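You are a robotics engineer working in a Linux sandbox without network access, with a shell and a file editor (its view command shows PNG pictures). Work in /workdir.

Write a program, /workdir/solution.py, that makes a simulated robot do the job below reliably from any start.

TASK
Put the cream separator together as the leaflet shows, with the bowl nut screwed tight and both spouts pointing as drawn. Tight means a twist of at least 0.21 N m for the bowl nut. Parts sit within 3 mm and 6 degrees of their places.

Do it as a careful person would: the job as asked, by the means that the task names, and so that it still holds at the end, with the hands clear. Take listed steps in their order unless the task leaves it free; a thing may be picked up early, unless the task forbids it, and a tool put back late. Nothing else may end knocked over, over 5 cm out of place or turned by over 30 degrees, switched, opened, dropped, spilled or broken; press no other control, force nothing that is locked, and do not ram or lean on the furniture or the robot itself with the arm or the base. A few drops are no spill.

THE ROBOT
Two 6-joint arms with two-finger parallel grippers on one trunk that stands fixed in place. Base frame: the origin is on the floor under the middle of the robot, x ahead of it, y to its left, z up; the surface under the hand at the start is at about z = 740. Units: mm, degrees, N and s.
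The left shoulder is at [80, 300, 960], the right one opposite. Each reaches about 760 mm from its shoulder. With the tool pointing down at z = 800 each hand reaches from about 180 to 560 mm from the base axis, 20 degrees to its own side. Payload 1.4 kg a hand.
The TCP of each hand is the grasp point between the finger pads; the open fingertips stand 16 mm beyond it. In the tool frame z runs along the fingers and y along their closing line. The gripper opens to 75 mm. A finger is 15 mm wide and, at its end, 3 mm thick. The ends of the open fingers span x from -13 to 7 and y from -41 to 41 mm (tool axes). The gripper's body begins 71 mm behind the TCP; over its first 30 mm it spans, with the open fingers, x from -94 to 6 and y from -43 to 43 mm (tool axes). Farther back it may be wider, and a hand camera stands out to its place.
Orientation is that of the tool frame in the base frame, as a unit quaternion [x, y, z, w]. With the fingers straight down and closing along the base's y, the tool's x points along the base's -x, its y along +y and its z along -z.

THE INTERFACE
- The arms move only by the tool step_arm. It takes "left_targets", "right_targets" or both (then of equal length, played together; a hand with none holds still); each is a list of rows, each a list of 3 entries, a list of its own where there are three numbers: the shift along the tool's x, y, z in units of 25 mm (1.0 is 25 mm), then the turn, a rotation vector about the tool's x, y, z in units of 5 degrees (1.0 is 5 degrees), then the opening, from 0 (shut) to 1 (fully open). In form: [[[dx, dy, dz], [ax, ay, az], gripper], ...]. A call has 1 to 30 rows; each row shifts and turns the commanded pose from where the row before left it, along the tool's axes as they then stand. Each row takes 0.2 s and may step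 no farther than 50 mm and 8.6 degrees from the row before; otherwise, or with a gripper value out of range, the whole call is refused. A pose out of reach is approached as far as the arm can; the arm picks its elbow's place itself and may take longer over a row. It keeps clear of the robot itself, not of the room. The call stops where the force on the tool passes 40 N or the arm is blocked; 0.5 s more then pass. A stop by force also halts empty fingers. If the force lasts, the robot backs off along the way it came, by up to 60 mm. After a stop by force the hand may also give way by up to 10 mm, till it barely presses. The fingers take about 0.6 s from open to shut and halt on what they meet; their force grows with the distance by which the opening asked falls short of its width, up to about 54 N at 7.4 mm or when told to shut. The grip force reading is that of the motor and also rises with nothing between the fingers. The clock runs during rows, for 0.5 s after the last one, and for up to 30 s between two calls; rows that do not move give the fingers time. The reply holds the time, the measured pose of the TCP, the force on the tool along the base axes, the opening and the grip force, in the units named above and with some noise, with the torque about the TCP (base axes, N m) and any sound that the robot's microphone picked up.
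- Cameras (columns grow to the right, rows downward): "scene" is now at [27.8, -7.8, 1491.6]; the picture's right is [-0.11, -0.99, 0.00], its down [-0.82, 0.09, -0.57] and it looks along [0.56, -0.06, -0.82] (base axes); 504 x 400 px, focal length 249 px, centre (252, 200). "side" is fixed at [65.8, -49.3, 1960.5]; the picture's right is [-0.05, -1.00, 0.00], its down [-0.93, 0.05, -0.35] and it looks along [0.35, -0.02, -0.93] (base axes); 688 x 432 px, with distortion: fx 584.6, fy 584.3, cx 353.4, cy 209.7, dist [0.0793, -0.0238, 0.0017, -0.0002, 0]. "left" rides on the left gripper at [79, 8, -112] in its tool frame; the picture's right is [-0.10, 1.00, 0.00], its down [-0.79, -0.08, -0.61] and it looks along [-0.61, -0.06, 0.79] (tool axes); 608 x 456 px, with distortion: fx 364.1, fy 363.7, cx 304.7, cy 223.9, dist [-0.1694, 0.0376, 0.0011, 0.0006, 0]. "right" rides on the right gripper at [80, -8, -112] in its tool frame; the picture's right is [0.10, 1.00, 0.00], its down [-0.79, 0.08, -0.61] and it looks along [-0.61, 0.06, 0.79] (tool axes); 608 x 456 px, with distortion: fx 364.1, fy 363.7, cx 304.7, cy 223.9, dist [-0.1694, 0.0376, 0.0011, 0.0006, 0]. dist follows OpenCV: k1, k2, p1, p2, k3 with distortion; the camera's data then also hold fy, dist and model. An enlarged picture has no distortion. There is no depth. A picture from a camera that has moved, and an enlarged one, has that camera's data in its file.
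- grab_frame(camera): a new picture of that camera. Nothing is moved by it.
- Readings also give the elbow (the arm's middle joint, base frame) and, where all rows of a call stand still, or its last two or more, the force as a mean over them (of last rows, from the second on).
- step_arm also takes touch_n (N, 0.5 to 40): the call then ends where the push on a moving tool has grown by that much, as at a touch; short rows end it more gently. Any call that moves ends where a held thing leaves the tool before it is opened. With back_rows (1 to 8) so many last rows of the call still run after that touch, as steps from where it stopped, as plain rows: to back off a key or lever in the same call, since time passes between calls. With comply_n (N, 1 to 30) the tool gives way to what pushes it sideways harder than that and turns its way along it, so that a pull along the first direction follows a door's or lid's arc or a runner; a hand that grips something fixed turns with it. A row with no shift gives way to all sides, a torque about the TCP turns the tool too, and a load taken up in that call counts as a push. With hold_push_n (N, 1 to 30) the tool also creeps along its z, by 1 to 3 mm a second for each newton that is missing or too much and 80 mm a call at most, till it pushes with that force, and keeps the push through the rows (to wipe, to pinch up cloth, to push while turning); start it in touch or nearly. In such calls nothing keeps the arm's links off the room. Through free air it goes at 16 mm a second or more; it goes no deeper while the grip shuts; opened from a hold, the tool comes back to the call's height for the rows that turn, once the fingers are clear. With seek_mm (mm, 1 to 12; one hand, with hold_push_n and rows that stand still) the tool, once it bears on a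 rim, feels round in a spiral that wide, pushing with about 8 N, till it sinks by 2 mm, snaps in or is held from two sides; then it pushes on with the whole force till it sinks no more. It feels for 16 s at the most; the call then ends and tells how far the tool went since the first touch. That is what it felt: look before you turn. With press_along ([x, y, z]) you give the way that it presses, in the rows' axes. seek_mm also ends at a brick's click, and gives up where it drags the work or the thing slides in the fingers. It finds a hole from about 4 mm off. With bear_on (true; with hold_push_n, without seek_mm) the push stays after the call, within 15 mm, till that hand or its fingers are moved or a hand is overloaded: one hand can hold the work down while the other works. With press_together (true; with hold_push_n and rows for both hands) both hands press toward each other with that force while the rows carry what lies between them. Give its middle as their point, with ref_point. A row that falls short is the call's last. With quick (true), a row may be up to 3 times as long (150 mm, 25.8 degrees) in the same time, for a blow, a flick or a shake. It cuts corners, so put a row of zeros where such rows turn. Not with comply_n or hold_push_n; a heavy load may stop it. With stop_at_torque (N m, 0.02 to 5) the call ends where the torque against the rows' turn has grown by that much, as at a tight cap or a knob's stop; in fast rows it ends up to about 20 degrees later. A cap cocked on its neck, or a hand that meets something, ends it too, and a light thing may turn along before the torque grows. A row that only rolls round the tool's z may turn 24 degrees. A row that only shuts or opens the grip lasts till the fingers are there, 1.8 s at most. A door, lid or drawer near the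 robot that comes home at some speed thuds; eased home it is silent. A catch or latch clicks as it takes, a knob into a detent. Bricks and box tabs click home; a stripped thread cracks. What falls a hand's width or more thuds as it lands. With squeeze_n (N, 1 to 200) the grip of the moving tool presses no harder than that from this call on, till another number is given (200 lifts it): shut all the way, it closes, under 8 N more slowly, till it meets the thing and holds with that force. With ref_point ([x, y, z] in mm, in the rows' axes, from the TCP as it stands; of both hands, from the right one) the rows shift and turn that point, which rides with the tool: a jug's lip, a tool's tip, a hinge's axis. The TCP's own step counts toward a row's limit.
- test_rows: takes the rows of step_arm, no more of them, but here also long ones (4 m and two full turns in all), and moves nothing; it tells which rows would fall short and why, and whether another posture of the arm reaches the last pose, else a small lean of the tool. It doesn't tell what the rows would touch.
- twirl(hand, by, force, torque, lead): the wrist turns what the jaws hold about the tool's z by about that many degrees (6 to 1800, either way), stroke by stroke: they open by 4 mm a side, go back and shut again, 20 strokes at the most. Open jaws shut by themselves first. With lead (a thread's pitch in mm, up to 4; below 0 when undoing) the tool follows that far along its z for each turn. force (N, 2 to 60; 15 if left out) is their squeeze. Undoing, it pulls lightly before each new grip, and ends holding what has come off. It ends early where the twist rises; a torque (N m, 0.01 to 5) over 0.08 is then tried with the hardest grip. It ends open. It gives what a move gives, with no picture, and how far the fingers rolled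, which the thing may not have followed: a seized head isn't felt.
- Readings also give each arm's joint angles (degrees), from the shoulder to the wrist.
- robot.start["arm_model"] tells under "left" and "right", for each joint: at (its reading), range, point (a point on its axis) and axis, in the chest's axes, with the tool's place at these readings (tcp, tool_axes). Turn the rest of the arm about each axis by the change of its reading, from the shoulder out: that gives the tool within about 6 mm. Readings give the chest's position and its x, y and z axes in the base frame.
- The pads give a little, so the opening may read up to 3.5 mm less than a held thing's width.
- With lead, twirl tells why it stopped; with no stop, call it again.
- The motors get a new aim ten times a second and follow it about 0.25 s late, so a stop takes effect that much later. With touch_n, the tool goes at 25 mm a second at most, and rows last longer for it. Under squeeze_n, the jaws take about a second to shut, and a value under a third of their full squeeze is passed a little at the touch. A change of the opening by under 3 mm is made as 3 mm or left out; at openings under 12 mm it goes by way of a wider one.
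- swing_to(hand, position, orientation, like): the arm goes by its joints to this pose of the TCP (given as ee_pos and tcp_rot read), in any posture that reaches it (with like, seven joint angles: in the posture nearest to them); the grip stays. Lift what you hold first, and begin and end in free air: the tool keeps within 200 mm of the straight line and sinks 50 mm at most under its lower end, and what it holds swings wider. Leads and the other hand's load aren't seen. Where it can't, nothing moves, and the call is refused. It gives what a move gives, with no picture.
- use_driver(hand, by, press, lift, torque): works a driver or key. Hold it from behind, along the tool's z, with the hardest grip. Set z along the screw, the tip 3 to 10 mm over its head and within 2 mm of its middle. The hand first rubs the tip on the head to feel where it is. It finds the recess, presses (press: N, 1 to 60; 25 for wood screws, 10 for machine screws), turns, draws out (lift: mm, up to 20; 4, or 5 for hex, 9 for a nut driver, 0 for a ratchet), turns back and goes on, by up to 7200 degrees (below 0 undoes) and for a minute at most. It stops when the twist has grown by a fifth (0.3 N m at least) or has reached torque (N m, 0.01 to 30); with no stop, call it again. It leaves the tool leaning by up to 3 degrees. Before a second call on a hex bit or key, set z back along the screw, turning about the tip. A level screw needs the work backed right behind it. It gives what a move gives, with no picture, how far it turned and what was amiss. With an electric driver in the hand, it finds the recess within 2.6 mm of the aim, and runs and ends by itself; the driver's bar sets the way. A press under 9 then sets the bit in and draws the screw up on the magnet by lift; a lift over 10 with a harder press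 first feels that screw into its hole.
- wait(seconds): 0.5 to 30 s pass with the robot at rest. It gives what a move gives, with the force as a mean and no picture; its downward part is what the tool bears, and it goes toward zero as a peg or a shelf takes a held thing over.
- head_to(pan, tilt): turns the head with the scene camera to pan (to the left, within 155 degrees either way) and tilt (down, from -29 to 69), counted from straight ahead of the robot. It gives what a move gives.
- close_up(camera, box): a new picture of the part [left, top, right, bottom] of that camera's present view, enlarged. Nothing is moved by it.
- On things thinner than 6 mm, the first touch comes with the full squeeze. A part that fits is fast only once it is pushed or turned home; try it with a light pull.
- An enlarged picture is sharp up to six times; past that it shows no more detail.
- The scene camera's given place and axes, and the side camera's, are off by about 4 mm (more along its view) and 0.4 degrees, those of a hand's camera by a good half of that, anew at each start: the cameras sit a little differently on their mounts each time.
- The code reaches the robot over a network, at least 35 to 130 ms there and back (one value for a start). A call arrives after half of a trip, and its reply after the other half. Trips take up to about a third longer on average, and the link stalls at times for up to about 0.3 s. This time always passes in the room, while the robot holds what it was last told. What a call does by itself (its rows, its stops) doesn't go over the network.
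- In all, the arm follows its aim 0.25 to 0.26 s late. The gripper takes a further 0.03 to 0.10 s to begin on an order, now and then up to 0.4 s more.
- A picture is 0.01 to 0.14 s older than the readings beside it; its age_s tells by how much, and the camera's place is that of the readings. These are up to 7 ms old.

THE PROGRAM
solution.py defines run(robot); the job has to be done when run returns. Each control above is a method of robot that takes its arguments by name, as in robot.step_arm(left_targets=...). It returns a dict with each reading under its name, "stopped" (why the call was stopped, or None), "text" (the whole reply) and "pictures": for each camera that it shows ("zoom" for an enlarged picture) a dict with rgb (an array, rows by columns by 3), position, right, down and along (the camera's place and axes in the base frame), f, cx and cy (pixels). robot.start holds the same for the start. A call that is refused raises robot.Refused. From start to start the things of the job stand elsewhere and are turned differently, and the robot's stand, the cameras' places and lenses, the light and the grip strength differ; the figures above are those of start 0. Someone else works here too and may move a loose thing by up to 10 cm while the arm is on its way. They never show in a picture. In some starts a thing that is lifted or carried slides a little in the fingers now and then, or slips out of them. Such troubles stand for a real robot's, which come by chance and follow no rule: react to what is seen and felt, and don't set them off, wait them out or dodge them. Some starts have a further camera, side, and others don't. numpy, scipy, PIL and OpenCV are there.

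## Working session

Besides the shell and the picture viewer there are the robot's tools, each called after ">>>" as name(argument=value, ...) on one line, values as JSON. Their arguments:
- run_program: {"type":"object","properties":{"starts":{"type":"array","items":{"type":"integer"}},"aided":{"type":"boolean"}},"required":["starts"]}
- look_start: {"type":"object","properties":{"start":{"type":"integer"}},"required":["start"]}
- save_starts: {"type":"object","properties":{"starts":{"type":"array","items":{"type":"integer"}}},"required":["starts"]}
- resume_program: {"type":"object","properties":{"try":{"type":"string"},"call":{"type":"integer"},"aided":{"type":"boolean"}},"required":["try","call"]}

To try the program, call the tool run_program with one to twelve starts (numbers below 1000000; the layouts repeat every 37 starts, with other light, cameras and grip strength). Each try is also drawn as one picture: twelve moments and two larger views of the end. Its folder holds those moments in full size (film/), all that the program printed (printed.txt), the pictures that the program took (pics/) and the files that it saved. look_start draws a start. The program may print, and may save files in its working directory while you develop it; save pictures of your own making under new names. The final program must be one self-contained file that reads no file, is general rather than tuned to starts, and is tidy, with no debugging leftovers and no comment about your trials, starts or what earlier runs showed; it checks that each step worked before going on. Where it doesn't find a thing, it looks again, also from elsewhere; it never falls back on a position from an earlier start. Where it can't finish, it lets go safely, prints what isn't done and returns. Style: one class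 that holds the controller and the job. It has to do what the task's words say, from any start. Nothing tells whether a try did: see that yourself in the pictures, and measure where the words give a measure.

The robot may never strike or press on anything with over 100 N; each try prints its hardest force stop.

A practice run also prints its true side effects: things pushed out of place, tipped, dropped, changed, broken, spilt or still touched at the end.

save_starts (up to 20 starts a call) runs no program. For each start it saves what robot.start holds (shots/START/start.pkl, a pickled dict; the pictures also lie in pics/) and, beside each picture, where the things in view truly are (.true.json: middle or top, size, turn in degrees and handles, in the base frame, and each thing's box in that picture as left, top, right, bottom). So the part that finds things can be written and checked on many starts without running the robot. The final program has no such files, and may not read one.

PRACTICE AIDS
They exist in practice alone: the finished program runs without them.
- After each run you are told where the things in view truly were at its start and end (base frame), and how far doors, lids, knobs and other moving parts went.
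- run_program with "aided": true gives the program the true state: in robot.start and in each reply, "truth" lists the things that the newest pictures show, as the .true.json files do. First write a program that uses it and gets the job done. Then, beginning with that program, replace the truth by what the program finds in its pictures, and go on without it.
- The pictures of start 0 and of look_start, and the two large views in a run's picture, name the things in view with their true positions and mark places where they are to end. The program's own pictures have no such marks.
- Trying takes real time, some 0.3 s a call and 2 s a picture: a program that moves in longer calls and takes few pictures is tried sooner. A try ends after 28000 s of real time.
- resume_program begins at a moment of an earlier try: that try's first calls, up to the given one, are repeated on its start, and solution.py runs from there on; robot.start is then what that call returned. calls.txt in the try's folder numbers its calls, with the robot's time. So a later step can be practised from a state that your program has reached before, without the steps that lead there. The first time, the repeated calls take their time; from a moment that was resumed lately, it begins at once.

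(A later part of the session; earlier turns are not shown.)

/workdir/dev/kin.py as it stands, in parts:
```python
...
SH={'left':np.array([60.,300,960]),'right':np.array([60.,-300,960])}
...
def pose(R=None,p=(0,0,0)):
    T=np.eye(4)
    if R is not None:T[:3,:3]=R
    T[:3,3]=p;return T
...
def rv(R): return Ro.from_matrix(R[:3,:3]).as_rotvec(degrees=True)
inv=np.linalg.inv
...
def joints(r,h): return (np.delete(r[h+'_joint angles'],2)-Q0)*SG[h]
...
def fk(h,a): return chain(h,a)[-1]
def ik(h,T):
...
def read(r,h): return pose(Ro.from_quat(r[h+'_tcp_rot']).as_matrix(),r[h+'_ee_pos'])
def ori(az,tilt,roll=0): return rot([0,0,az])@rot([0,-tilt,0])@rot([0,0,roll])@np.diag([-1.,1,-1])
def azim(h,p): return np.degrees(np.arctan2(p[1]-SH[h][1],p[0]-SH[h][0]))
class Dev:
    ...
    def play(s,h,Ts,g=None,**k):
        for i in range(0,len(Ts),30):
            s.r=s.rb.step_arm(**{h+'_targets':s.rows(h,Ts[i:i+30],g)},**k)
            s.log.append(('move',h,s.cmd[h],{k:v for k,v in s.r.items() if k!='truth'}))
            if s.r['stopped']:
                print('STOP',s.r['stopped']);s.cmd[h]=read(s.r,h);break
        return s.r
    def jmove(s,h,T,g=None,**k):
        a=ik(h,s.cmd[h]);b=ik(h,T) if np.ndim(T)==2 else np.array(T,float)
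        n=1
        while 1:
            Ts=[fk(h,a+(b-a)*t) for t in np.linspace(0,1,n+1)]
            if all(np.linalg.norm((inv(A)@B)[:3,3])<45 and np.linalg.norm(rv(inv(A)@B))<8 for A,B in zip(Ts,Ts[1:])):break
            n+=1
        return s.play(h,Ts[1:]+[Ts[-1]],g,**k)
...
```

View /workdir/v/a.png

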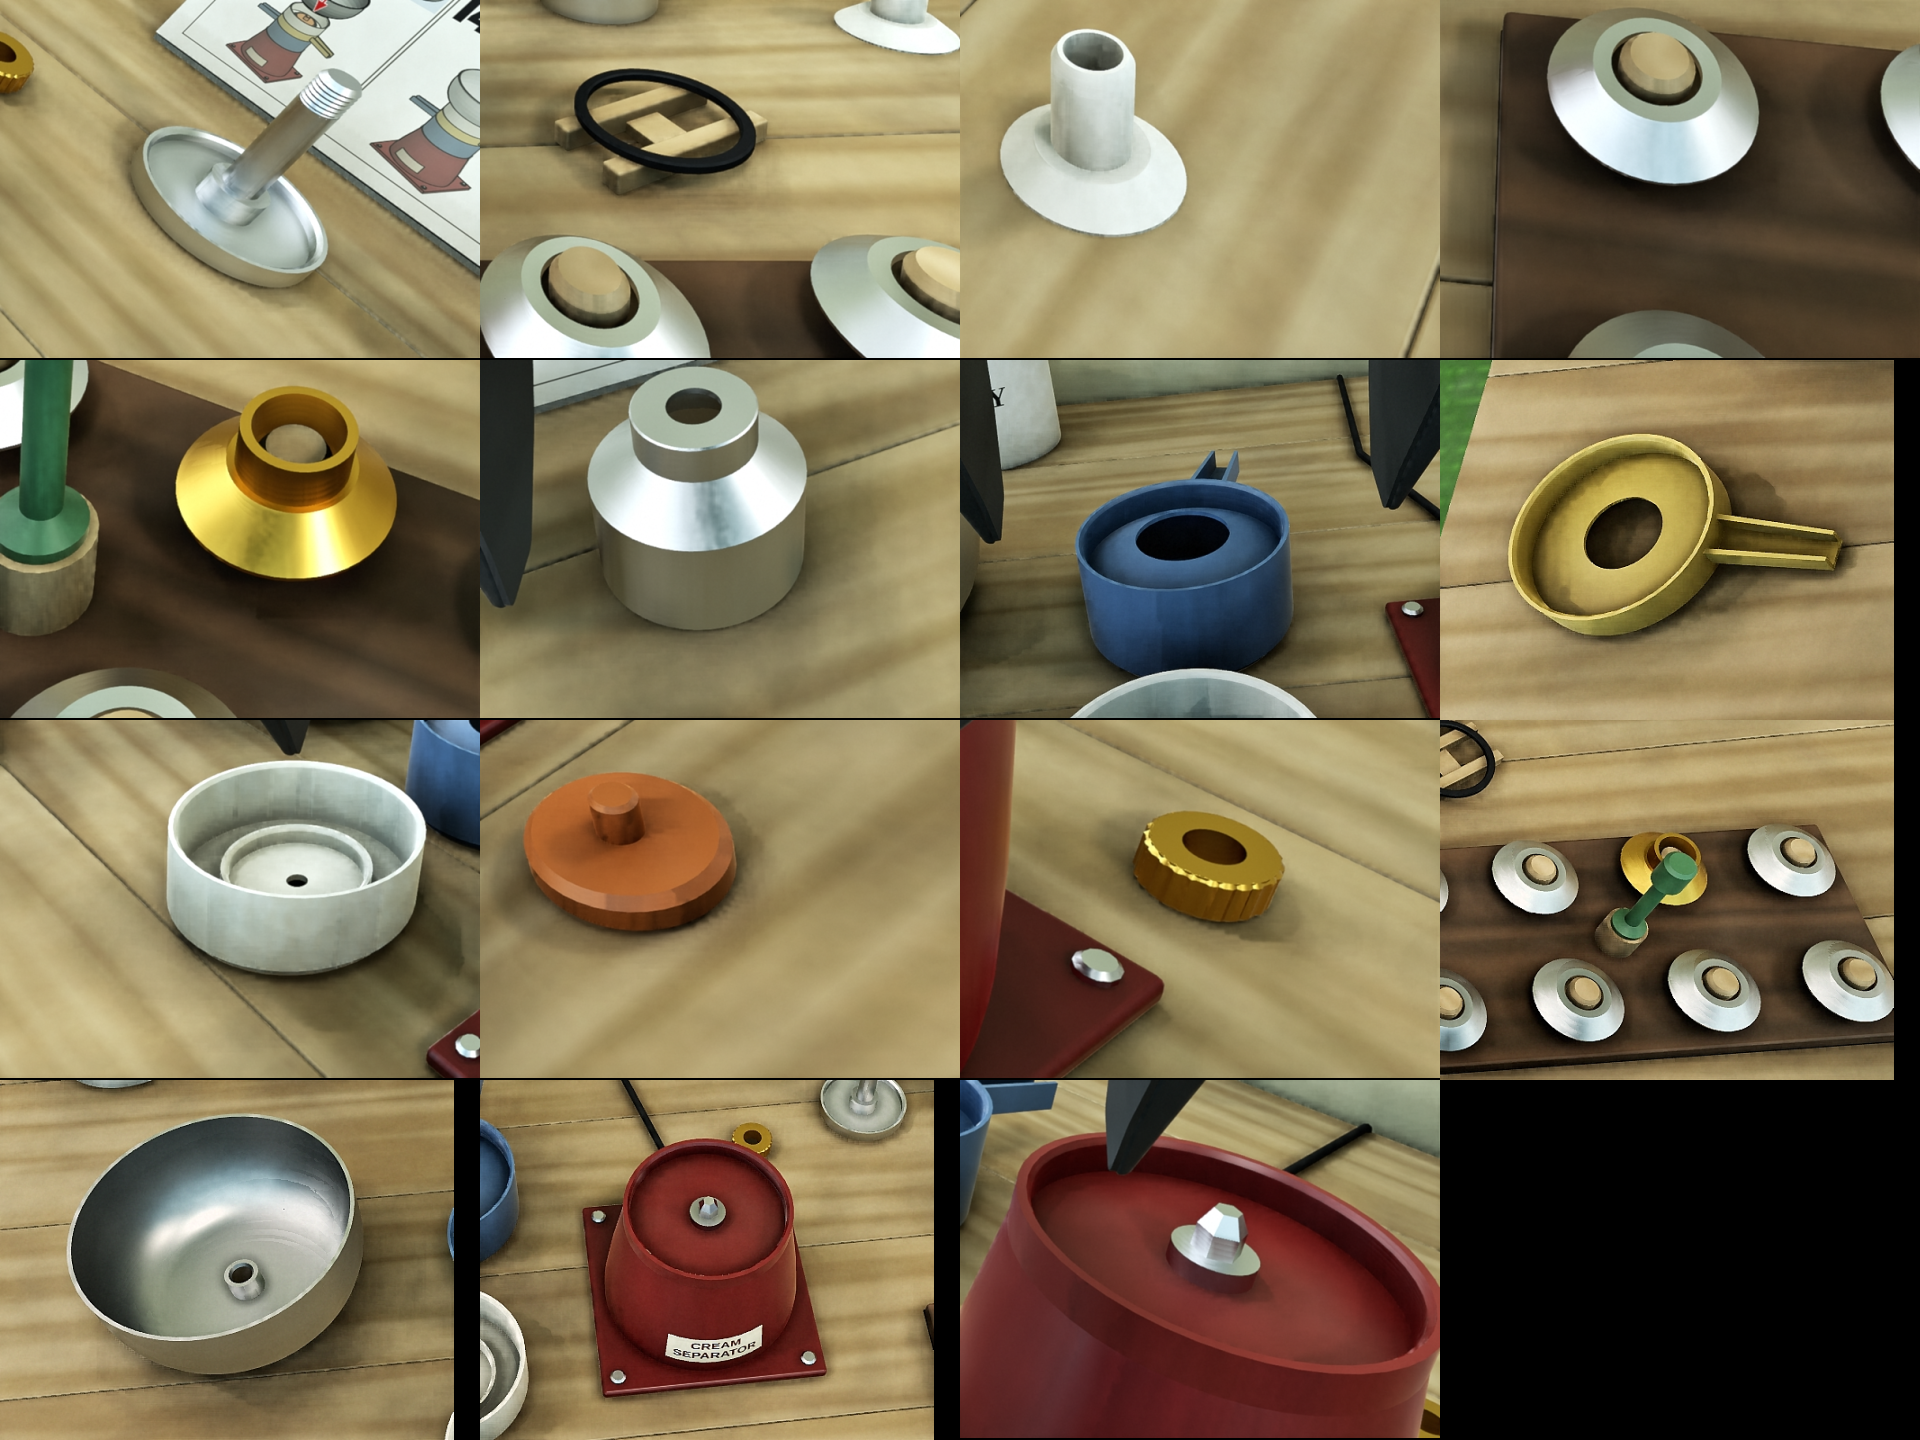

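View /workdir/v/b.png

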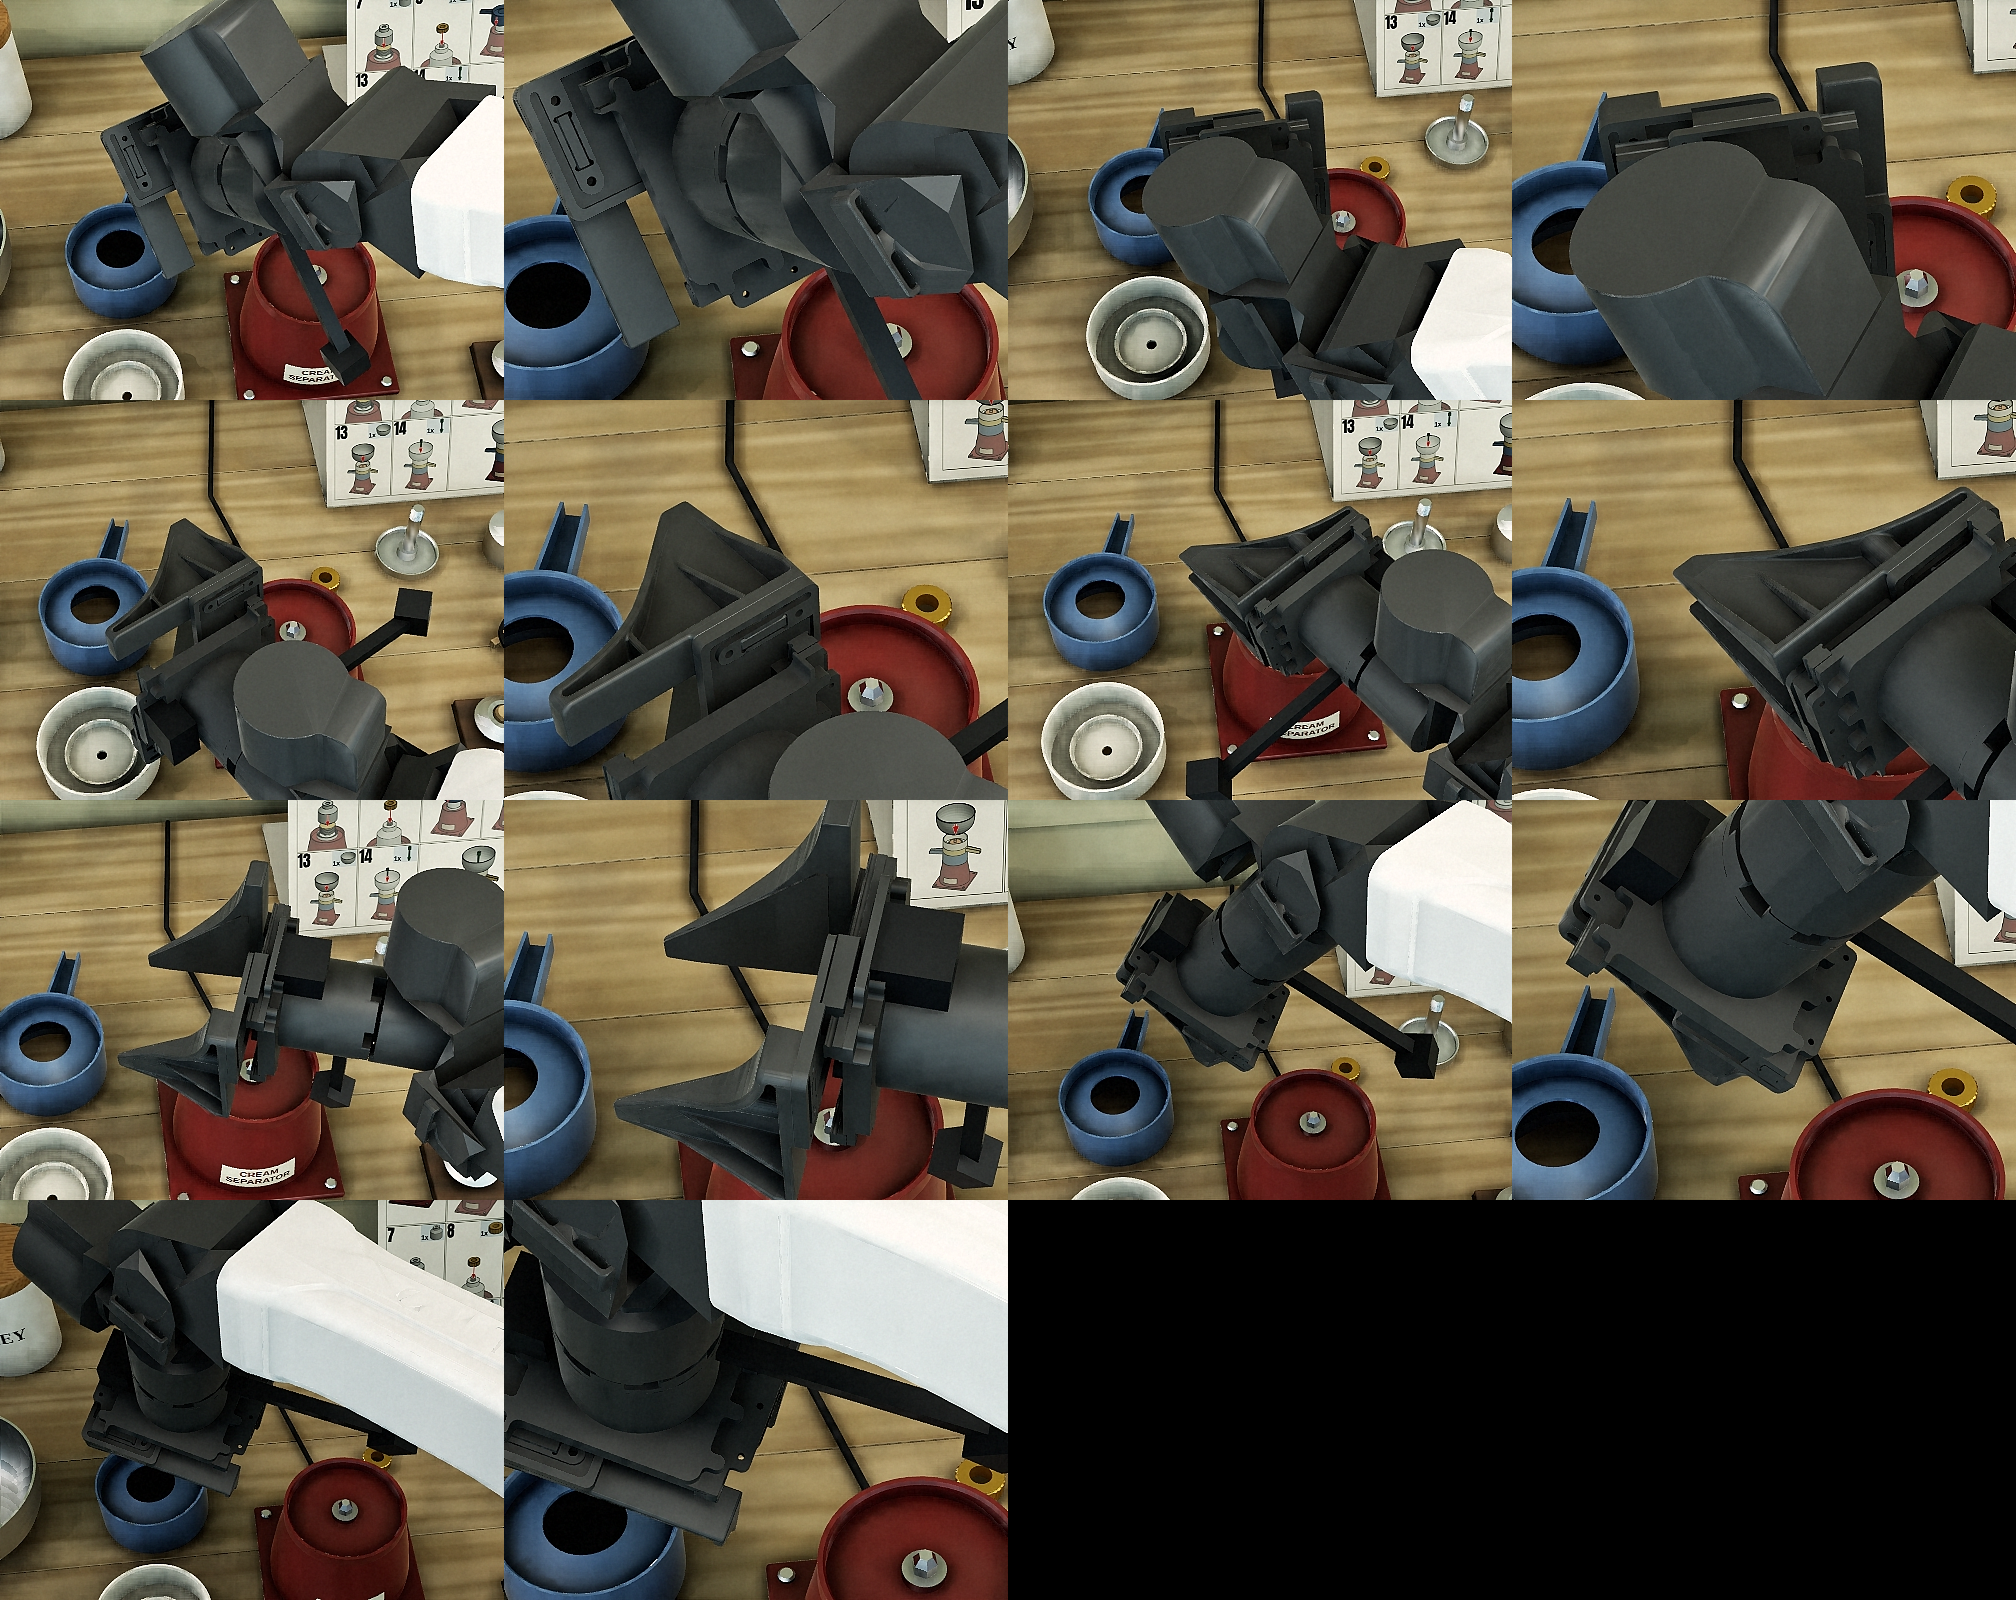

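```bash
cd /workdir/dev; cat > e3.py <<'E'
def run(robot):
    d=Dev(robot);h='right';out=[]
    def go(As,tag):
        d.play(h,[fk(h,a) for a in As]);a=ik(h,read(d.r,h));out.append((tag,np.array(As),a,joints(d.r,h),d.r[h+'_ee_pos'],d.r[h+'_ft_force'],d.r[h+'_ft_torque']));return a
    p=np.array([480,-50,980.]);T=pose(ori(azim(h,p),35),p);d.jmove(h,T);a0=ik(h,T)
    print({k:v for k,v in d.r.items() if k.startswith('right')})
    for t in list(np.arange(0,3,.15))+list(np.arange(3,-3,-.15)): go([a0+t*np.array([.5,1,-1,1,1,1])],'ramp')
    for s in (1,-1):
      for n in (1,3,8):
        for rep in range(2):
            v=s*np.array([2,3,-3,3,3,3]);go([a0-v/2,a0-v],'back');go([a0-v*t for t in np.linspace(1,0,n+1)[1:]],'app%d_%d'%(s,n));go([a0]*3,'stay')
    for s in (1,-1,1,-1):
        v=s*np.array([2,3,-3,3,3,3]);go([a0-v/2,a0-v],'back')
        go([a0+np.array([.6,2,-2,1.5,1.2,1.2])*(-1)**k*(1-k/16) for k in range(17)],'dither')
    pickle.dump((a0,out),open('out.pkl','wb'))
E
cat kin.py e3.py > ../solution.py
```

```text
(no output)
```

>>> run_program(starts=[0,2,3], aided=true)

```text
start 0: the program crashed; ended at 92 s after 99 calls; force stops 0; side effects: none; picture: runs/007_start0/film.png
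truly, at the start (base frame, mm): bowl bottom middle [608.0, -280.0, 780.0], turned 97.0 degrees; rubber ring middle [480.0, -379.0, 751.0], turned -68.0 degrees; distributor cone middle [558.0, -528.0, 759.0], turned 40.0 degrees; cone disc middle [301.0, -315.0, 768.0], turned -92.0 degrees; cone disc middle [298.0, -397.0, 768.0], turned -92.0 degrees; cone disc middle [295.0, -479.0, 768.0], turned -92.0 degrees; cone disc middle [292.0, -561.0, 768.0], turned -92.0 degrees; cone disc middle [383.0, -318.0, 768.0], turned -92.0 degrees; cone disc middle [380.0, -400.0, 768.0], turned -92.0 degrees; cone disc middle [374.0, -564.0, 768.0], turned -92.0 degrees; necked disc middle [377.0, -482.0, 773.0], turned -92.0 degrees; bowl hood middle [604.0, -399.0, 769.0], turned -117.0 degrees; milk spout middle [571.0, 56.0, 769.0], turned -14.0 degrees; cream spout middle [348.0, 353.0, 757.0], turned -100.0 degrees; float chamber middle [393.0, 67.0, 761.0], turned -179.0 degrees; float middle [293.0, -104.0, 753.0], turned -144.0 degrees
truly, at the end (base frame, mm): bowl bottom middle [608.0, -280.0, 780.0], turned 97.0 degrees; rubber ring middle [480.0, -379.0, 751.0], turned -68.0 degrees; distributor cone middle [558.0, -528.0, 759.0], turned 40.0 degrees; cone disc middle [301.0, -315.0, 768.0], turned -92.0 degrees; cone disc middle [298.0, -397.0, 768.0], turned -92.0 degrees; cone disc middle [295.0, -479.0, 768.0], turned -92.0 degrees; cone disc middle [292.0, -561.0, 768.0], turned -92.0 degrees; cone disc middle [383.0, -318.0, 768.0], turned -92.0 degrees; cone disc middle [380.0, -400.0, 768.0], turned -92.0 degrees; cone disc middle [374.0, -564.0, 768.0], turned -92.0 degrees; necked disc middle [377.0, -482.0, 773.0], turned -92.0 degrees; bowl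 hood middle [604.0, -399.0, 769.0], turned -117.0 degrees; milk spout middle [571.0, 56.0, 769.0], turned -14.0 degrees; cream spout middle [348.0, 353.0, 757.0], turned -100.0 degrees; float chamber middle [393.0, 67.0, 761.0], turned -179.0 degrees; float middle [293.0, -104.0, 753.0], turned -144.0 degrees
{'right_ee_pos': [476.2, -55.1, 983.5], 'right_tcp_rot': [-0.257, 0.92, 0.08, 0.287], 'right_ft_force': [-1.3, -1.6, 0.1], 'right_ft_torque': [0.0, 0.03, 0.02], 'right_opening': 74.9, 'right_grip_force': 0.1, 'right_joint angles': [30.4, 24.7, 0.0, 77.5, 43.1, 89.6, -0.7], 'right_elbow': [173.0, -234.0, 1199.9], "right joints allow a turn about the tool's z of": [120.0, -120.0]}
Traceback (most recent call last):
  File "solution.py", line 94, in run
    go([a0+np.array([.6,2,-2,1.5,1.2,1.2])*(-1)**k*(1-k/16) for k in range(17)],'dither')
    ~~^^^^^^^^^^^^^^^^^^^^^^^^^^^^^^^^^^^^^^^^^^^^^^^^^^^^^^^^^^^^^^^^^^^^^^^^^^^^^^^^^^^
  File "solution.py", line 84, in go
    d.play(h,[fk(h,a) for a in As]);a=ik(h,read(d.r,h));out.append((tag,np.array(As),a,joints(d.r,h),d.r[h+'_ee_pos'],d.r[h+'_ft_force'],d.r[h+'_ft_torque']));return a
    ~~~~~~^^^^^^^^^^^^^^^^^^^^^^^^^
  File "solution.py", line 52, in play
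    s.r=s.rb.step_arm(**{h+'_targets':s.rows(h,Ts[i:i+30],g)},**k)
        ~~~~~~~~~~~~~^^^^^^^^^^^^^^^^^^^^^^^^^^^^^^^^^^^^^^^^^^^^^
Refused: row 1 steps farther than a row can; nothing moved

start 2: the program crashed; ended at 98 s after 99 calls; force stops 0; side effects: none; picture: runs/007_start2/film.png
truly, at the start (base frame, mm): bowl bottom middle [542.0, -292.0, 780.0], turned -131.0 degrees; rubber ring middle [539.0, -139.0, 751.0], turned -121.0 degrees; distributor cone middle [407.0, -466.0, 759.0], turned 53.0 degrees; cone disc middle [310.0, -68.0, 768.0], turned -91.0 degrees; cone disc middle [309.0, -150.0, 768.0], turned -91.0 degrees; cone disc middle [308.0, -232.0, 768.0], turned -91.0 degrees; cone disc middle [307.0, -314.0, 768.0], turned -91.0 degrees; cone disc middle [392.0, -69.0, 768.0], turned -91.0 degrees; cone disc middle [391.0, -151.0, 768.0], turned -91.0 degrees; cone disc middle [389.0, -315.0, 768.0], turned -91.0 degrees; necked disc middle [390.0, -233.0, 773.0], turned -91.0 degrees; bowl hood middle [728.0, 6.0, 769.0], turned -11.0 degrees; milk spout middle [748.0, 192.0, 769.0], turned -15.0 degrees; cream spout middle [345.0, 435.0, 757.0], turned -77.0 degrees; float chamber middle [442.0, 214.0, 762.0], turned 85.0 degrees; float middle [620.0, -29.0, 753.0], turned 47.0 degrees
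truly, at the end (base frame, mm): bowl bottom middle [542.0, -292.0, 780.0], turned -131.0 degrees; rubber ring middle [539.0, -139.0, 751.0], turned -121.0 degrees; distributor cone middle [407.0, -466.0, 759.0], turned 53.0 degrees; cone disc middle [310.0, -68.0, 768.0], turned -91.0 degrees; cone disc middle [309.0, -150.0, 768.0], turned -91.0 degrees; cone disc middle [308.0, -232.0, 768.0], turned -91.0 degrees; cone disc middle [307.0, -314.0, 768.0], turned -91.0 degrees; cone disc middle [392.0, -69.0, 768.0], turned -91.0 degrees; cone disc middle [391.0, -151.0, 768.0], turned -91.0 degrees; cone disc middle [389.0, -315.0, 768.0], turned -91.0 degrees; necked disc middle [390.0, -233.0, 773.0], turned -91.0 degrees; bowl hood middle [728.0, 6.0, 769.0], turned -11.0 degrees; milk spout middle [748.0, 192.0, 769.0], turned -15.0 degrees; cream spout middle [345.0, 435.0, 757.0], turned -77.0 degrees; float chamber middle [442.0, 214.0, 762.0], turned 85.0 degrees; float middle [620.0, -29.0, 753.0], turned 47.0 degrees
{'right_ee_pos': [476.7, -52.9, 980.4], 'right_tcp_rot': [-0.255, 0.921, 0.078, 0.285], 'right_ft_force': [-1.2, -0.2, -1.4], 'right_ft_torque': [-0.01, 0.05, 0.02], 'right_opening': 75.0, 'right_grip_force': 0.1, 'right_joint angles': [30.7, 25.3, 0.0, 77.4, 42.9, 89.9, -0.3], 'right_elbow': [173.7, -232.1, 1198.7], "right joints allow a turn about the tool's z of": [120.0, -120.0]}
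Traceback (most recent call last):
  File "solution.py", line 94, in run
    go([a0+np.array([.6,2,-2,1.5,1.2,1.2])*(-1)**k*(1-k/16) for k in range(17)],'dither')
    ~~^^^^^^^^^^^^^^^^^^^^^^^^^^^^^^^^^^^^^^^^^^^^^^^^^^^^^^^^^^^^^^^^^^^^^^^^^^^^^^^^^^^
  File "solution.py", line 84, in go
    d.play(h,[fk(h,a) for a in As]);a=ik(h,read(d.r,h));out.append((tag,np.array(As),a,joints(d.r,h),d.r[h+'_ee_pos'],d.r[h+'_ft_force'],d.r[h+'_ft_torque']));return a
    ~~~~~~^^^^^^^^^^^^^^^^^^^^^^^^^
  File "solution.py", line 52, in play
    s.r=s.rb.step_arm(**{h+'_targets':s.rows(h,Ts[i:i+30],g)},**k)
        ~~~~~~~~~~~~~^^^^^^^^^^^^^^^^^^^^^^^^^^^^^^^^^^^^^^^^^^^^^
Refused: row 1 steps farther than a row can; nothing moved

start 3: the program crashed; ended at 99 s after 99 calls; force stops 0; side effects: none; picture: runs/007_start3/film.png
truly, at the start (base frame, mm): bowl bottom middle [646.0, -151.0, 780.0], turned -159.0 degrees; rubber ring middle [501.0, -327.0, 751.0], turned -57.0 degrees; distributor cone middle [585.0, -440.0, 759.0], turned -64.0 degrees; cone disc middle [303.0, -276.0, 768.0], turned -89.0 degrees; cone disc middle [305.0, -358.0, 768.0], turned -89.0 degrees; cone disc middle [307.0, -440.0, 768.0], turned -89.0 degrees; cone disc middle [310.0, -522.0, 768.0], turned -89.0 degrees; cone disc middle [385.0, -274.0, 768.0], turned -89.0 degrees; cone disc middle [387.0, -356.0, 768.0], turned -89.0 degrees; cone disc middle [391.0, -520.0, 768.0], turned -89.0 degrees; necked disc middle [389.0, -438.0, 773.0], turned -89.0 degrees; bowl hood middle [610.0, -287.0, 769.0], turned 143.0 degrees; milk spout middle [564.0, 72.0, 769.0], turned 161.0 degrees; cream spout middle [315.0, 352.0, 757.0], turned 70.0 degrees; float chamber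 middle [348.0, 65.0, 761.0], turned -95.0 degrees; float middle [344.0, -46.0, 753.0], turned -100.0 degrees
truly, at the end (base frame, mm): bowl bottom middle [646.0, -151.0, 780.0], turned -159.0 degrees; rubber ring middle [501.0, -327.0, 751.0], turned -57.0 degrees; distributor cone middle [585.0, -440.0, 759.0], turned -64.0 degrees; cone disc middle [303.0, -276.0, 768.0], turned -89.0 degrees; cone disc middle [305.0, -358.0, 768.0], turned -89.0 degrees; cone disc middle [307.0, -440.0, 768.0], turned -89.0 degrees; cone disc middle [310.0, -522.0, 768.0], turned -89.0 degrees; cone disc middle [385.0, -274.0, 768.0], turned -89.0 degrees; cone disc middle [387.0, -356.0, 768.0], turned -89.0 degrees; cone disc middle [391.0, -520.0, 768.0], turned -89.0 degrees; necked disc middle [389.0, -438.0, 773.0], turned -89.0 degrees; bowl hood middle [610.0, -287.0, 769.0], turned 143.0 degrees; milk spout middle [564.0, 72.0, 769.0], turned 161.0 degrees; cream spout middle [315.0, 352.0, 757.0], turned 70.0 degrees; float chamber middle [348.0, 65.0, 761.0], turned -95.0 degrees; float middle [344.0, -46.0, 753.0], turned -100.0 degrees
{'right_ee_pos': [477.7, -52.8, 982.3], 'right_tcp_rot': [-0.249, 0.921, 0.079, 0.287], 'right_ft_force': [-3.1, -2.0, -1.2], 'right_ft_torque': [0.03, 0.01, 0.0], 'right_opening': 74.9, 'right_grip_force': 0.2, 'right_joint angles': [30.6, 25.2, 0.0, 77.2, 42.9, 90.0, 0.3], 'right_elbow': [174.0, -233.1, 1198.8], "right joints allow a turn about the tool's z of": [120.0, -10.0]}
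Traceback (most recent call last):
  File "solution.py", line 94, in run
    go([a0+np.array([.6,2,-2,1.5,1.2,1.2])*(-1)**k*(1-k/16) for k in range(17)],'dither')
    ~~^^^^^^^^^^^^^^^^^^^^^^^^^^^^^^^^^^^^^^^^^^^^^^^^^^^^^^^^^^^^^^^^^^^^^^^^^^^^^^^^^^^
  File "solution.py", line 84, in go
    d.play(h,[fk(h,a) for a in As]);a=ik(h,read(d.r,h));out.append((tag,np.array(As),a,joints(d.r,h),d.r[h+'_ee_pos'],d.r[h+'_ft_force'],d.r[h+'_ft_torque']));return a
    ~~~~~~^^^^^^^^^^^^^^^^^^^^^^^^^
  File "solution.py", line 52, in play
    s.r=s.rb.step_arm(**{h+'_targets':s.rows(h,Ts[i:i+30],g)},**k)
        ~~~~~~~~~~~~~^^^^^^^^^^^^^^^^^^^^^^^^^^^^^^^^^^^^^^^^^^^^^
Refused: row 1 steps farther than a row can; nothing moved
```

```bash
cd /workdir/dev; python - <<'E'
s=open('e3.py').read()
s=s.replace("go([a0+np.array([.6,2,-2,1.5,1.2,1.2])*(-1)**k*(1-k/16) for k in range(17)],'dither')","go([a0-v/2,a0]+[a0+np.array([.6,2,-2,1.5,1.2,1.2])*(-1)**k*(1-k/16) for k in range(17)],'dither')")
s=s.replace("return a\n","pickle.dump((a0,out),open('out.pkl','wb'));return a\n")
s=s.replace("    print({k:v for k,v in d.r.items() if k.startswith('right')})\n","")
open('e3.py','w').write(s)
E
cat kin.py e3.py > ../solution.py
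```

```text
(no output)
```

>>> run_program(starts=[0,3], aided=true)

```text
start 0: the program ran to its end; ended at 113 s after 105 calls; force stops 0; side effects: none; picture: runs/008_start0/film.png
truly, at the start (base frame, mm): bowl bottom middle [608.0, -280.0, 780.0], turned 97.0 degrees; rubber ring middle [480.0, -379.0, 751.0], turned -68.0 degrees; distributor cone middle [558.0, -528.0, 759.0], turned 40.0 degrees; cone disc middle [301.0, -315.0, 768.0], turned -92.0 degrees; cone disc middle [298.0, -397.0, 768.0], turned -92.0 degrees; cone disc middle [295.0, -479.0, 768.0], turned -92.0 degrees; cone disc middle [292.0, -561.0, 768.0], turned -92.0 degrees; cone disc middle [383.0, -318.0, 768.0], turned -92.0 degrees; cone disc middle [380.0, -400.0, 768.0], turned -92.0 degrees; cone disc middle [374.0, -564.0, 768.0], turned -92.0 degrees; necked disc middle [377.0, -482.0, 773.0], turned -92.0 degrees; bowl hood middle [604.0, -399.0, 769.0], turned -117.0 degrees; milk spout middle [571.0, 56.0, 769.0], turned -14.0 degrees; cream spout middle [348.0, 353.0, 757.0], turned -100.0 degrees; float chamber middle [393.0, 67.0, 761.0], turned -179.0 degrees; float middle [293.0, -104.0, 753.0], turned -144.0 degrees
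truly, at the end (base frame, mm): bowl bottom middle [608.0, -280.0, 780.0], turned 97.0 degrees; rubber ring middle [480.0, -379.0, 751.0], turned -68.0 degrees; distributor cone middle [558.0, -528.0, 759.0], turned 40.0 degrees; cone disc middle [301.0, -315.0, 768.0], turned -92.0 degrees; cone disc middle [298.0, -397.0, 768.0], turned -92.0 degrees; cone disc middle [295.0, -479.0, 768.0], turned -92.0 degrees; cone disc middle [292.0, -561.0, 768.0], turned -92.0 degrees; cone disc middle [383.0, -318.0, 768.0], turned -92.0 degrees; cone disc middle [380.0, -400.0, 768.0], turned -92.0 degrees; cone disc middle [374.0, -564.0, 768.0], turned -92.0 degrees; necked disc middle [377.0, -482.0, 773.0], turned -92.0 degrees; bowl hood middle [604.0, -399.0, 769.0], turned -117.0 degrees; milk spout middle [571.0, 56.0, 769.0], turned -14.0 degrees; cream spout middle [348.0, 353.0, 757.0], turned -100.0 degrees; float chamber middle [393.0, 67.0, 761.0], turned -179.0 degrees; float middle [293.0, -104.0, 753.0], turned -144.0 degrees

start 3: the program ran to its end; ended at 119 s after 105 calls; force stops 0; side effects: none; picture: runs/008_start3/film.png
truly, at the start (base frame, mm): bowl bottom middle [646.0, -151.0, 780.0], turned -159.0 degrees; rubber ring middle [501.0, -327.0, 751.0], turned -57.0 degrees; distributor cone middle [585.0, -440.0, 759.0], turned -64.0 degrees; cone disc middle [303.0, -276.0, 768.0], turned -89.0 degrees; cone disc middle [305.0, -358.0, 768.0], turned -89.0 degrees; cone disc middle [307.0, -440.0, 768.0], turned -89.0 degrees; cone disc middle [310.0, -522.0, 768.0], turned -89.0 degrees; cone disc middle [385.0, -274.0, 768.0], turned -89.0 degrees; cone disc middle [387.0, -356.0, 768.0], turned -89.0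 degrees; cone disc middle [391.0, -520.0, 768.0], turned -89.0 degrees; necked disc middle [389.0, -438.0, 773.0], turned -89.0 degrees; bowl hood middle [610.0, -287.0, 769.0], turned 143.0 degrees; milk spout middle [564.0, 72.0, 769.0], turned 161.0 degrees; cream spout middle [315.0, 352.0, 757.0], turned 70.0 degrees; float chamber middle [348.0, 65.0, 761.0], turned -95.0 degrees; float middle [344.0, -46.0, 753.0], turned -100.0 degrees
truly, at the end (base frame, mm): bowl bottom middle [646.0, -151.0, 780.0], turned -159.0 degrees; rubber ring middle [501.0, -327.0, 751.0], turned -57.0 degrees; distributor cone middle [585.0, -440.0, 759.0], turned -64.0 degrees; cone disc middle [303.0, -276.0, 768.0], turned -89.0 degrees; cone disc middle [305.0, -358.0, 768.0], turned -89.0 degrees; cone disc middle [307.0, -440.0, 768.0], turned -89.0 degrees; cone disc middle [310.0, -522.0, 768.0], turned -89.0 degrees; cone disc middle [385.0, -274.0, 768.0], turned -89.0 degrees; cone disc middle [387.0, -356.0, 768.0], turned -89.0 degrees; cone disc middle [391.0, -520.0, 768.0], turned -89.0 degrees; necked disc middle [389.0, -438.0, 773.0], turned -89.0 degrees; bowl hood middle [610.0, -287.0, 769.0], turned 143.0 degrees; milk spout middle [564.0, 72.0, 769.0], turned 161.0 degrees; cream spout middle [315.0, 352.0, 757.0], turned 70.0 degrees; float chamber middle [348.0, 65.0, 761.0], turned -95.0 degrees; float middle [344.0, -46.0, 753.0], turned -100.0 degrees
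```

```bash
cd /workdir/dev; python -c "import matplotlib; print(matplotlib.__version__)"; cat > t.py <<'E'
from core0 import *
import glob
for f in sorted(glob.glob('../runs/008_*/out.pkl')):
    a0,out=pickle.load(open(f,'rb'));print(f)
    for i,o in enumerate(out):
        if o[0]=='ramp' and ('start0' not in f or i>45):continue
        if o[0] in('back',):continue
        if o[0]=='stay' and np.abs(np.array(o[4])-out[i-1][4]).max()<.25:continue
        print(o[0],'%.2f'%(o[1][-1]-a0)[1],np.round(o[3]-a0,1),np.round(o[4]-fk('right',a0)[:3,3],1))
E
python t.py
```

```text
../runs/008_start0/out.pkl
ramp 0.00 [-0.4 -1.1  0.5  0.9  0.5  0.7] [-3.8 -5.1  3.5]
ramp 0.15 [-0.4 -0.6  0.1  0.6  0.5  0.6] [-1.5 -3.   3.3]
ramp 0.30 [-0.2 -0.6  0.1  0.6  0.4  0.6] [-2.  -1.9  2.9]
ramp 0.45 [-0.2 -0.1 -0.5  0.8  0.7  0.6] [-1.1 -0.2  2.2]
ramp 0.60 [-0.1 -0.1 -0.5  0.8  0.7  0.6] [-1.5  0.2  2. ]
ramp 0.75 [ 0.   0.3 -0.7  1.1  0.7  0.7] [-2.3  1.5  0.2]
ramp 0.90 [ 0.1  0.4 -0.7  1.1  0.7  0.7] [-2.5  2.1 -0.6]
ramp 1.05 [ 0.1  0.6 -0.8  1.2  1.1  0.8] [-2.9  2.8 -1.9]
ramp 1.20 [ 0.3  0.6 -0.8  1.2  1.1  0.8] [-3.6  3.8 -1.8]
ramp 1.35 [ 0.4  1.3 -1.6  1.6  1.1  1.1] [-2.8  5.3 -3.7]
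ramp 1.50 [ 0.6  1.3 -1.5  1.6  1.1  1.1] [-3.8  6.4 -3.8]
ramp 1.65 [ 0.6  1.3 -1.7  1.8  1.5  1.4] [-4.7  7.4 -4.2]
ramp 1.80 [ 0.7  1.4 -1.7  1.8  1.5  1.4] [-5.4  8.1 -4.1]
ramp 1.95 [ 0.7  1.3 -1.7  1.8  1.9  1.7] [-5.9  8.9 -3.9]
ramp 2.10 [ 0.8  1.3 -1.7  1.8  1.9  1.6] [-6.2  9.7 -4.2]
ramp 2.25 [ 1.   1.5 -1.7  2.   1.9  2. ] [-7.3 10.3 -5.1]
ramp 2.40 [ 1.1  1.5 -1.7  2.   1.9  2. ] [-7.9 11.6 -5.1]
ramp 2.55 [ 1.2  1.6 -1.9  2.2  2.3  2.3] [-8.6 12.8 -5.6]
ramp 2.70 [ 1.3  1.9 -2.1  2.3  2.3  2.3] [-8.9 13.5 -7. ]
ramp 2.85 [ 1.4  2.  -2.1  2.4  2.7  2.6] [-9.9 14.6 -7.1]
ramp 3.00 [ 1.4  2.3 -2.4  2.7  2.7  2.6] [-10.1  15.   -8.8]
ramp 2.85 [ 1.4  2.3 -2.4  2.7  2.7  2.7] [-9.9 14.7 -8.8]
ramp 2.70 [ 1.4  2.2 -2.3  2.5  2.7  2.6] [-9.7 14.8 -8.4]
ramp 2.55 [ 1.3  2.2 -2.3  2.5  2.6  2.6] [-8.8 14.2 -8.3]
ramp 2.40 [ 1.2  2.2 -2.3  2.5  2.6  2.5] [-8.6 13.9 -8.4]
ramp 2.25 [ 1.2  2.3 -2.3  2.5  2.6  2.5] [-8.4 13.7 -8.4]
ramp 2.10 [ 1.1  2.3 -2.1  2.2  2.4  2.4] [-7.3 13.1 -9.4]
ramp 1.95 [ 1.2  2.2 -2.   2.   1.9  2.1] [-6.9 12.7 -9.3]
ramp 1.80 [ 1.1  2.2 -2.   2.   2.   2.1] [-6.6 12.2 -9.2]
ramp 1.65 [ 1.2  2.2 -1.9  1.7  1.8  1.8] [-6.3 13.  -9.8]
ramp 1.50 [ 1.   2.2 -1.9  1.7  1.8  1.8] [-5.7 11.9 -9.5]
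ramp 1.35 [ 0.8  2.2 -1.8  1.7  1.9  1.5] [-4.9 10.  -9.8]
ramp 1.20 [ 0.7  2.  -1.7  1.7  1.4  1.5] [-4.4  8.5 -8.9]
ramp 1.05 [ 0.6  1.8 -1.4  1.4  1.4  1.5] [-4.1  7.3 -8.5]
ramp 0.90 [ 0.5  1.7 -1.3  1.4  1.3  1.1] [-3.7  6.5 -8.5]
ramp 0.75 [ 0.5  1.5 -1.   1.   1.3  1.1] [-3.5  6.6 -7.8]
ramp 0.60 [ 0.4  1.4 -0.9  0.8  1.1  0.8] [-2.2  5.7 -7.2]
ramp 0.45 [ 0.3  1.4 -1.   0.8  1.1  0.9] [-1.7  5.  -7.6]
ramp 0.30 [ 0.3  1.1 -0.6  0.6  0.9  0.6] [-1.9  4.2 -6.3]
ramp 0.15 [ 0.2  0.8 -0.2  0.2  0.6  0.4] [-1.4  3.1 -5.5]
ramp 0.00 [ 0.2  0.8 -0.3  0.3  0.6  0.4] [-1.3  3.  -5.6]
ramp -0.15 [ 0.1  0.5  0.1 -0.1  0.4  0.2] [-0.7  1.7 -4.5]
ramp -0.30 [ 0.   0.3  0.4 -0.3  0.1 -0. ] [-0.4  0.4 -4.5]
ramp -0.45 [-0.1  0.2  0.4 -0.3  0.2 -0. ] [ 0.2 -0.5 -3.7]
ramp -0.60 [-0.2 -0.1  0.7 -0.6 -0.1 -0.2] [ 0.3 -1.2 -3.1]
ramp -0.75 [-0.2 -0.1  0.8 -0.7 -0.3 -0.4] [ 1.  -2.  -3.1]
app1_1 0.00 [-0.4 -0.4 -0.2  0.3 -0.2 -0. ] [ 1.5 -3.4  4.3]
app1_1 0.00 [-0.4 -0.6  0.2 -0.1 -0.3 -0. ] [ 1.6 -4.1  3.9]
app1_3 0.00 [-0.4 -0.8  0.8 -0.4 -0.3 -0.1] [ 0.7 -4.3  2.6]
stay 0.00 [-0.4 -0.7  0.7 -0.2 -0.3 -0.2] [ 0.4 -4.5  2.1]
app1_3 0.00 [-0.3 -0.4  0.1 -0.2 -0.4 -0.4] [ 1.6 -2.6  2.4]
app1_8 0.00 [-0.3 -0.6  0.2 -0.  -0.4 -0.1] [ 1.1 -3.9  3.8]
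app1_8 0.00 [-0.5 -0.4 -0.1  0.1 -0.2 -0.3] [ 2.4 -4.2  3.7]
stay 0.00 [-0.5 -0.4 -0.1  0.1 -0.  -0.2] [ 2.  -3.7  3.7]
app-1_1 0.00 [-0.1  1.1 -0.4  0.3  0.5  0.5] [ 0.4  1.1 -7.6]
stay 0.00 [-0.1  1.2 -0.5  0.3  0.4  0.5] [ 0.8  0.6 -7.7]
app-1_1 0.00 [ 0.1  1.1 -0.7  0.6  0.3  0.6] [-0.2  1.7 -6.4]
app-1_3 0.00 [-0.1  0.8 -0.4  0.4  0.6  0.5] [-0.2  1.2 -4.6]
app-1_3 0.00 [-0.1  0.7 -0.5  0.6  0.7  0.5] [-0.2  0.6 -3.9]
app-1_8 0.00 [ 0.1  0.8 -0.3  0.5  0.3  0.6] [-0.9  0.6 -6. ]
app-1_8 0.00 [-0.1  0.7 -0.2  0.2  0.7  0.5] [-0.6  1.  -5.1]
dither 0.00 [-0.1  0.2 -0.3  0.2 -0.1  0.1] [ 0.8 -0.7 -0.9]
dither 0.00 [-0.2  0.   0.2 -0.   0.1  0.2] [ 0.2 -1.6 -1.6]
dither 0.00 [-0.2 -0.1  0.6 -0.   0.2  0.1] [-1.  -1.7 -2.3]
dither 0.00 [-0.2 -0.2  0.4 -0.   0.1  0.1] [-0.7 -1.7 -1. ]
../runs/008_start3/out.pkl
app1_1 0.00 [-0.3 -0.8  0.3 -0.2 -0.1 -0. ] [ 0.8 -3.   4.4]
app1_1 0.00 [-0.2 -1.   0.6 -0.4 -0.4 -0.4] [ 0.4 -2.6  5.5]
stay 0.00 [-0.2 -0.8  0.5 -0.4 -0.3 -0.4] [ 0.8 -2.2  3.6]
app1_3 0.00 [-0.3 -0.6  0.3 -0.1  0.1 -0.2] [ 0.4 -2.2  3.1]
app1_3 0.00 [-0.2 -0.8  0.5 -0.3 -0.3 -0.2] [ 0.4 -2.5  3.7]
app1_8 0.00 [-0.3 -0.6  0.1 -0.  -0.2 -0.3] [ 0.9 -2.7  3.6]
app1_8 0.00 [-0.5 -1.   0.7 -0.5 -0.1 -0.1] [ 1.1 -3.9  4.6]
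app-1_1 0.00 [-0.3  0.5  0.1 -0.   0.1 -0.1] [ 0.6 -1.6 -5.2]
app-1_1 0.00 [-0.2  0.9 -0.7  0.7 -0.   0.1] [ 1.1 -1.2 -4.1]
app-1_3 0.00 [-0.3  0.2  0.2 -0.   0.1 -0.1] [ 0.4 -1.5 -3. ]
app-1_3 0.00 [-0.4  0.3  0.3  0.1  0.4  0.2] [-0.1 -2.5 -4.7]
app-1_8 0.00 [-0.2  0.1  0.5 -0.3  0.2 -0. ] [-0.2 -1.4 -4. ]
app-1_8 0.00 [-0.3  0.3  0.5 -0.3  0.1 -0. ] [ 0.5 -1.6 -4.8]
dither 0.00 [-0.4 -0.4  0.7 -0.5 -0.2 -0.2] [ 0.9 -3.5 -0.1]
dither 0.00 [-0.3 -0.4  0.5 -0.4 -0.4 -0.2] [ 1.4 -3.3  0.9]
dither 0.00 [-0.4 -0.7  0.8 -0.3 -0.4 -0.4] [ 0.2 -4.6  1.5]
dither 0.00 [-0.4 -1.   1.2 -0.7 -0.6 -0.4] [ 0.5 -5.1  1.8]Traceback (most recent call last):
  File "<string>", line 1, in <module>
    import matplotlib; print(matplotlib.__version__)
    ^^^^^^^^^^^^^^^^^
ModuleNotFoundError: No module named 'matplotlib'
```

```bash
cd /workdir/dev; cat > t.py <<'E'
from core0 import *
for f in ['005_start3','006_start0']:
    L=pickle.load(open(f'../runs/{f}/log.pkl','rb'))
    for h in SH:
        M=[l for l in L if l[0]=='move' and l[1]==h]
        D=np.array([np.r_[l[2][:3,3]-l[3][h+'_ee_pos'],rv(l[2]@inv(read(l[3],h)))] for l in M])
        print(f,h,len(M))
        for c in np.array_split(D,6):print(c.mean(0),c.std(0))
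print(M[-1][3]['text'])
E
python t.py; sed -n 3,8p ../runs/008_start0/calls.txt | cut -c1-400
```

```text
005_start3 left 47
[ 0.11  0.03 -0.93  0.07  0.07 -0.1 ] [1.46 0.91 2.04 0.25 0.41 0.36]
[ 0.49  0.25  0.7   0.01 -0.18 -0.13] [1.4  1.64 2.73 0.27 0.44 0.64]
[-0.02  0.63 -0.76 -0.17 -0.06 -0.01] [2.85 1.64 2.89 0.25 0.45 0.49]
[-1.75  0.8   0.23 -0.25  0.02 -0.01] [2.68 1.17 2.93 0.21 0.49 0.28]
[-0.82  1.24 -0.96  0.02  0.12 -0.07] [2.06 1.62 3.09 0.34 0.44 0.53]
[-0.97  1.21  1.81 -0.11 -0.29  0.05] [1.74 0.51 3.63 0.41 0.27 0.36]
005_start3 right 47
[ 0.05  0.04 -0.65 -0.2   0.08  0.04] [1.   0.69 2.04 0.26 0.38 0.27]
[-0.95 -0.07 -1.18 -0.02  0.22  0.01] [1.59 1.63 3.13 0.26 0.76 0.4 ]
[-0.42 -0.28  0.14 -0.2  -0.01 -0.08] [1.57 1.6  1.65 0.28 0.38 0.35]
[ 0.63 -0.13 -1.65 -0.25  0.24 -0.09] [1.05 1.59 2.24 0.25 0.3  0.24]
[ 0.08  0.34 -1.22 -0.36  0.06  0.15] [1.57 1.44 3.34 0.3  0.43 0.36]
[-0.97  0.03  0.05 -0.3  -0.09 -0.11] [1.19 1.95 2.63 0.29 0.45 0.37]
006_start0 left 82
[-0.14 -0.7   1.46  0.23 -0.19 -0.05] [1.86 1.45 6.49 0.53 0.81 0.33]
[ 0.32 -0.97  2.59  0.1  -0.25 -0.16] [2.45 1.36 6.07 0.4  1.04 0.22]
[-0.31 -0.29  0.76  0.19 -0.13  0.  ] [1.91 1.26 5.57 0.26 0.97 0.27]
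[-0.83 -0.7   1.7   0.09 -0.32 -0.16] [1.97 1.62 6.56 0.61 0.92 0.33]
[ 0.32 -0.26  1.38 -0.08 -0.26 -0.1 ] [1.43 2.62 6.05 0.88 0.65 0.28]
[ 1.41 -0.06 -1.95  0.06  0.05  0.01] [2.77 0.89 1.05 0.49 0.18 0.17]
006_start0 right 75
[ 0.04  0.43  1.29 -0.19 -0.05 -0.01] [2.44 1.39 5.12 0.3  0.83 0.28]
[-0.51  1.67  2.29 -0.15 -0.22  0.15] [2.02 1.24 6.55 0.22 1.05 0.34]
[-0.5   0.52  0.54 -0.02  0.03  0.08] [2.86 1.1  4.62 0.3  1.05 0.31]
[-0.27  0.06  0.3  -0.05 -0.09  0.12] [3.35 1.02 4.21 0.22 1.13 0.3 ]
[-0.42 -0.11  0.47 -0.09 -0.01  0.12] [2.57 1.92 5.71 0.36 1.06 0.3 ]
[-0.19 -0.27  1.41  0.09 -0.2   0.01] [1.85 1.49 3.29 0.5  0.52 0.27]
time_s: 334.2
left_ee_pos: [301.6, 170.0, 1090.6]
left_tcp_rot: [0.554, 0.79, -0.151, 0.215]
left_ft_force: [1.0, 0.1, 1.3]
left_ft_torque: [0.0, -0.01, -0.02]
left_opening: 74.9
left_grip_force: 0.1
left_joint angles: [20.9, -7.5, 0.0, 87.0, 79.5, 67.4, -44.9]
left_elbow: [46.0, 304.9, 1222.0]
right_ee_pos: [400.4, -41.1, 1012.4]
right_tcp_rot: [-0.494, 0.851, -0.082, 0.156]
right_ft_force: [-2.3, -1.9, -0.9]
right_ft_torque: [0.01, 0.01, 0.01]
right_opening: 45.4
right_grip_force: 0.0
right_joint angles: [44.2, 31.8, 0.0, 57.4, 75.4, 103.4, -17.9]
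right_elbow: [173.9, -189.1, 1184.0]
right joints allow a turn about the tool's z of: [140.0, -100.0]
chest position: [-0.0, -0.0, 960.2]
chest axes: [[1.0, 0.0, 0.0], [0.0, 1.0, 0.0], [0.0, 0.0, 1.0]]
head pan, tilt: [-6.0, 55.4]
3 5.7 s step_arm
4 6.4 s step_arm
5 7.2 s step_arm
6 7.9 s step_arm
7 8.7 s step_arm
8 9.4 s step_arm
```

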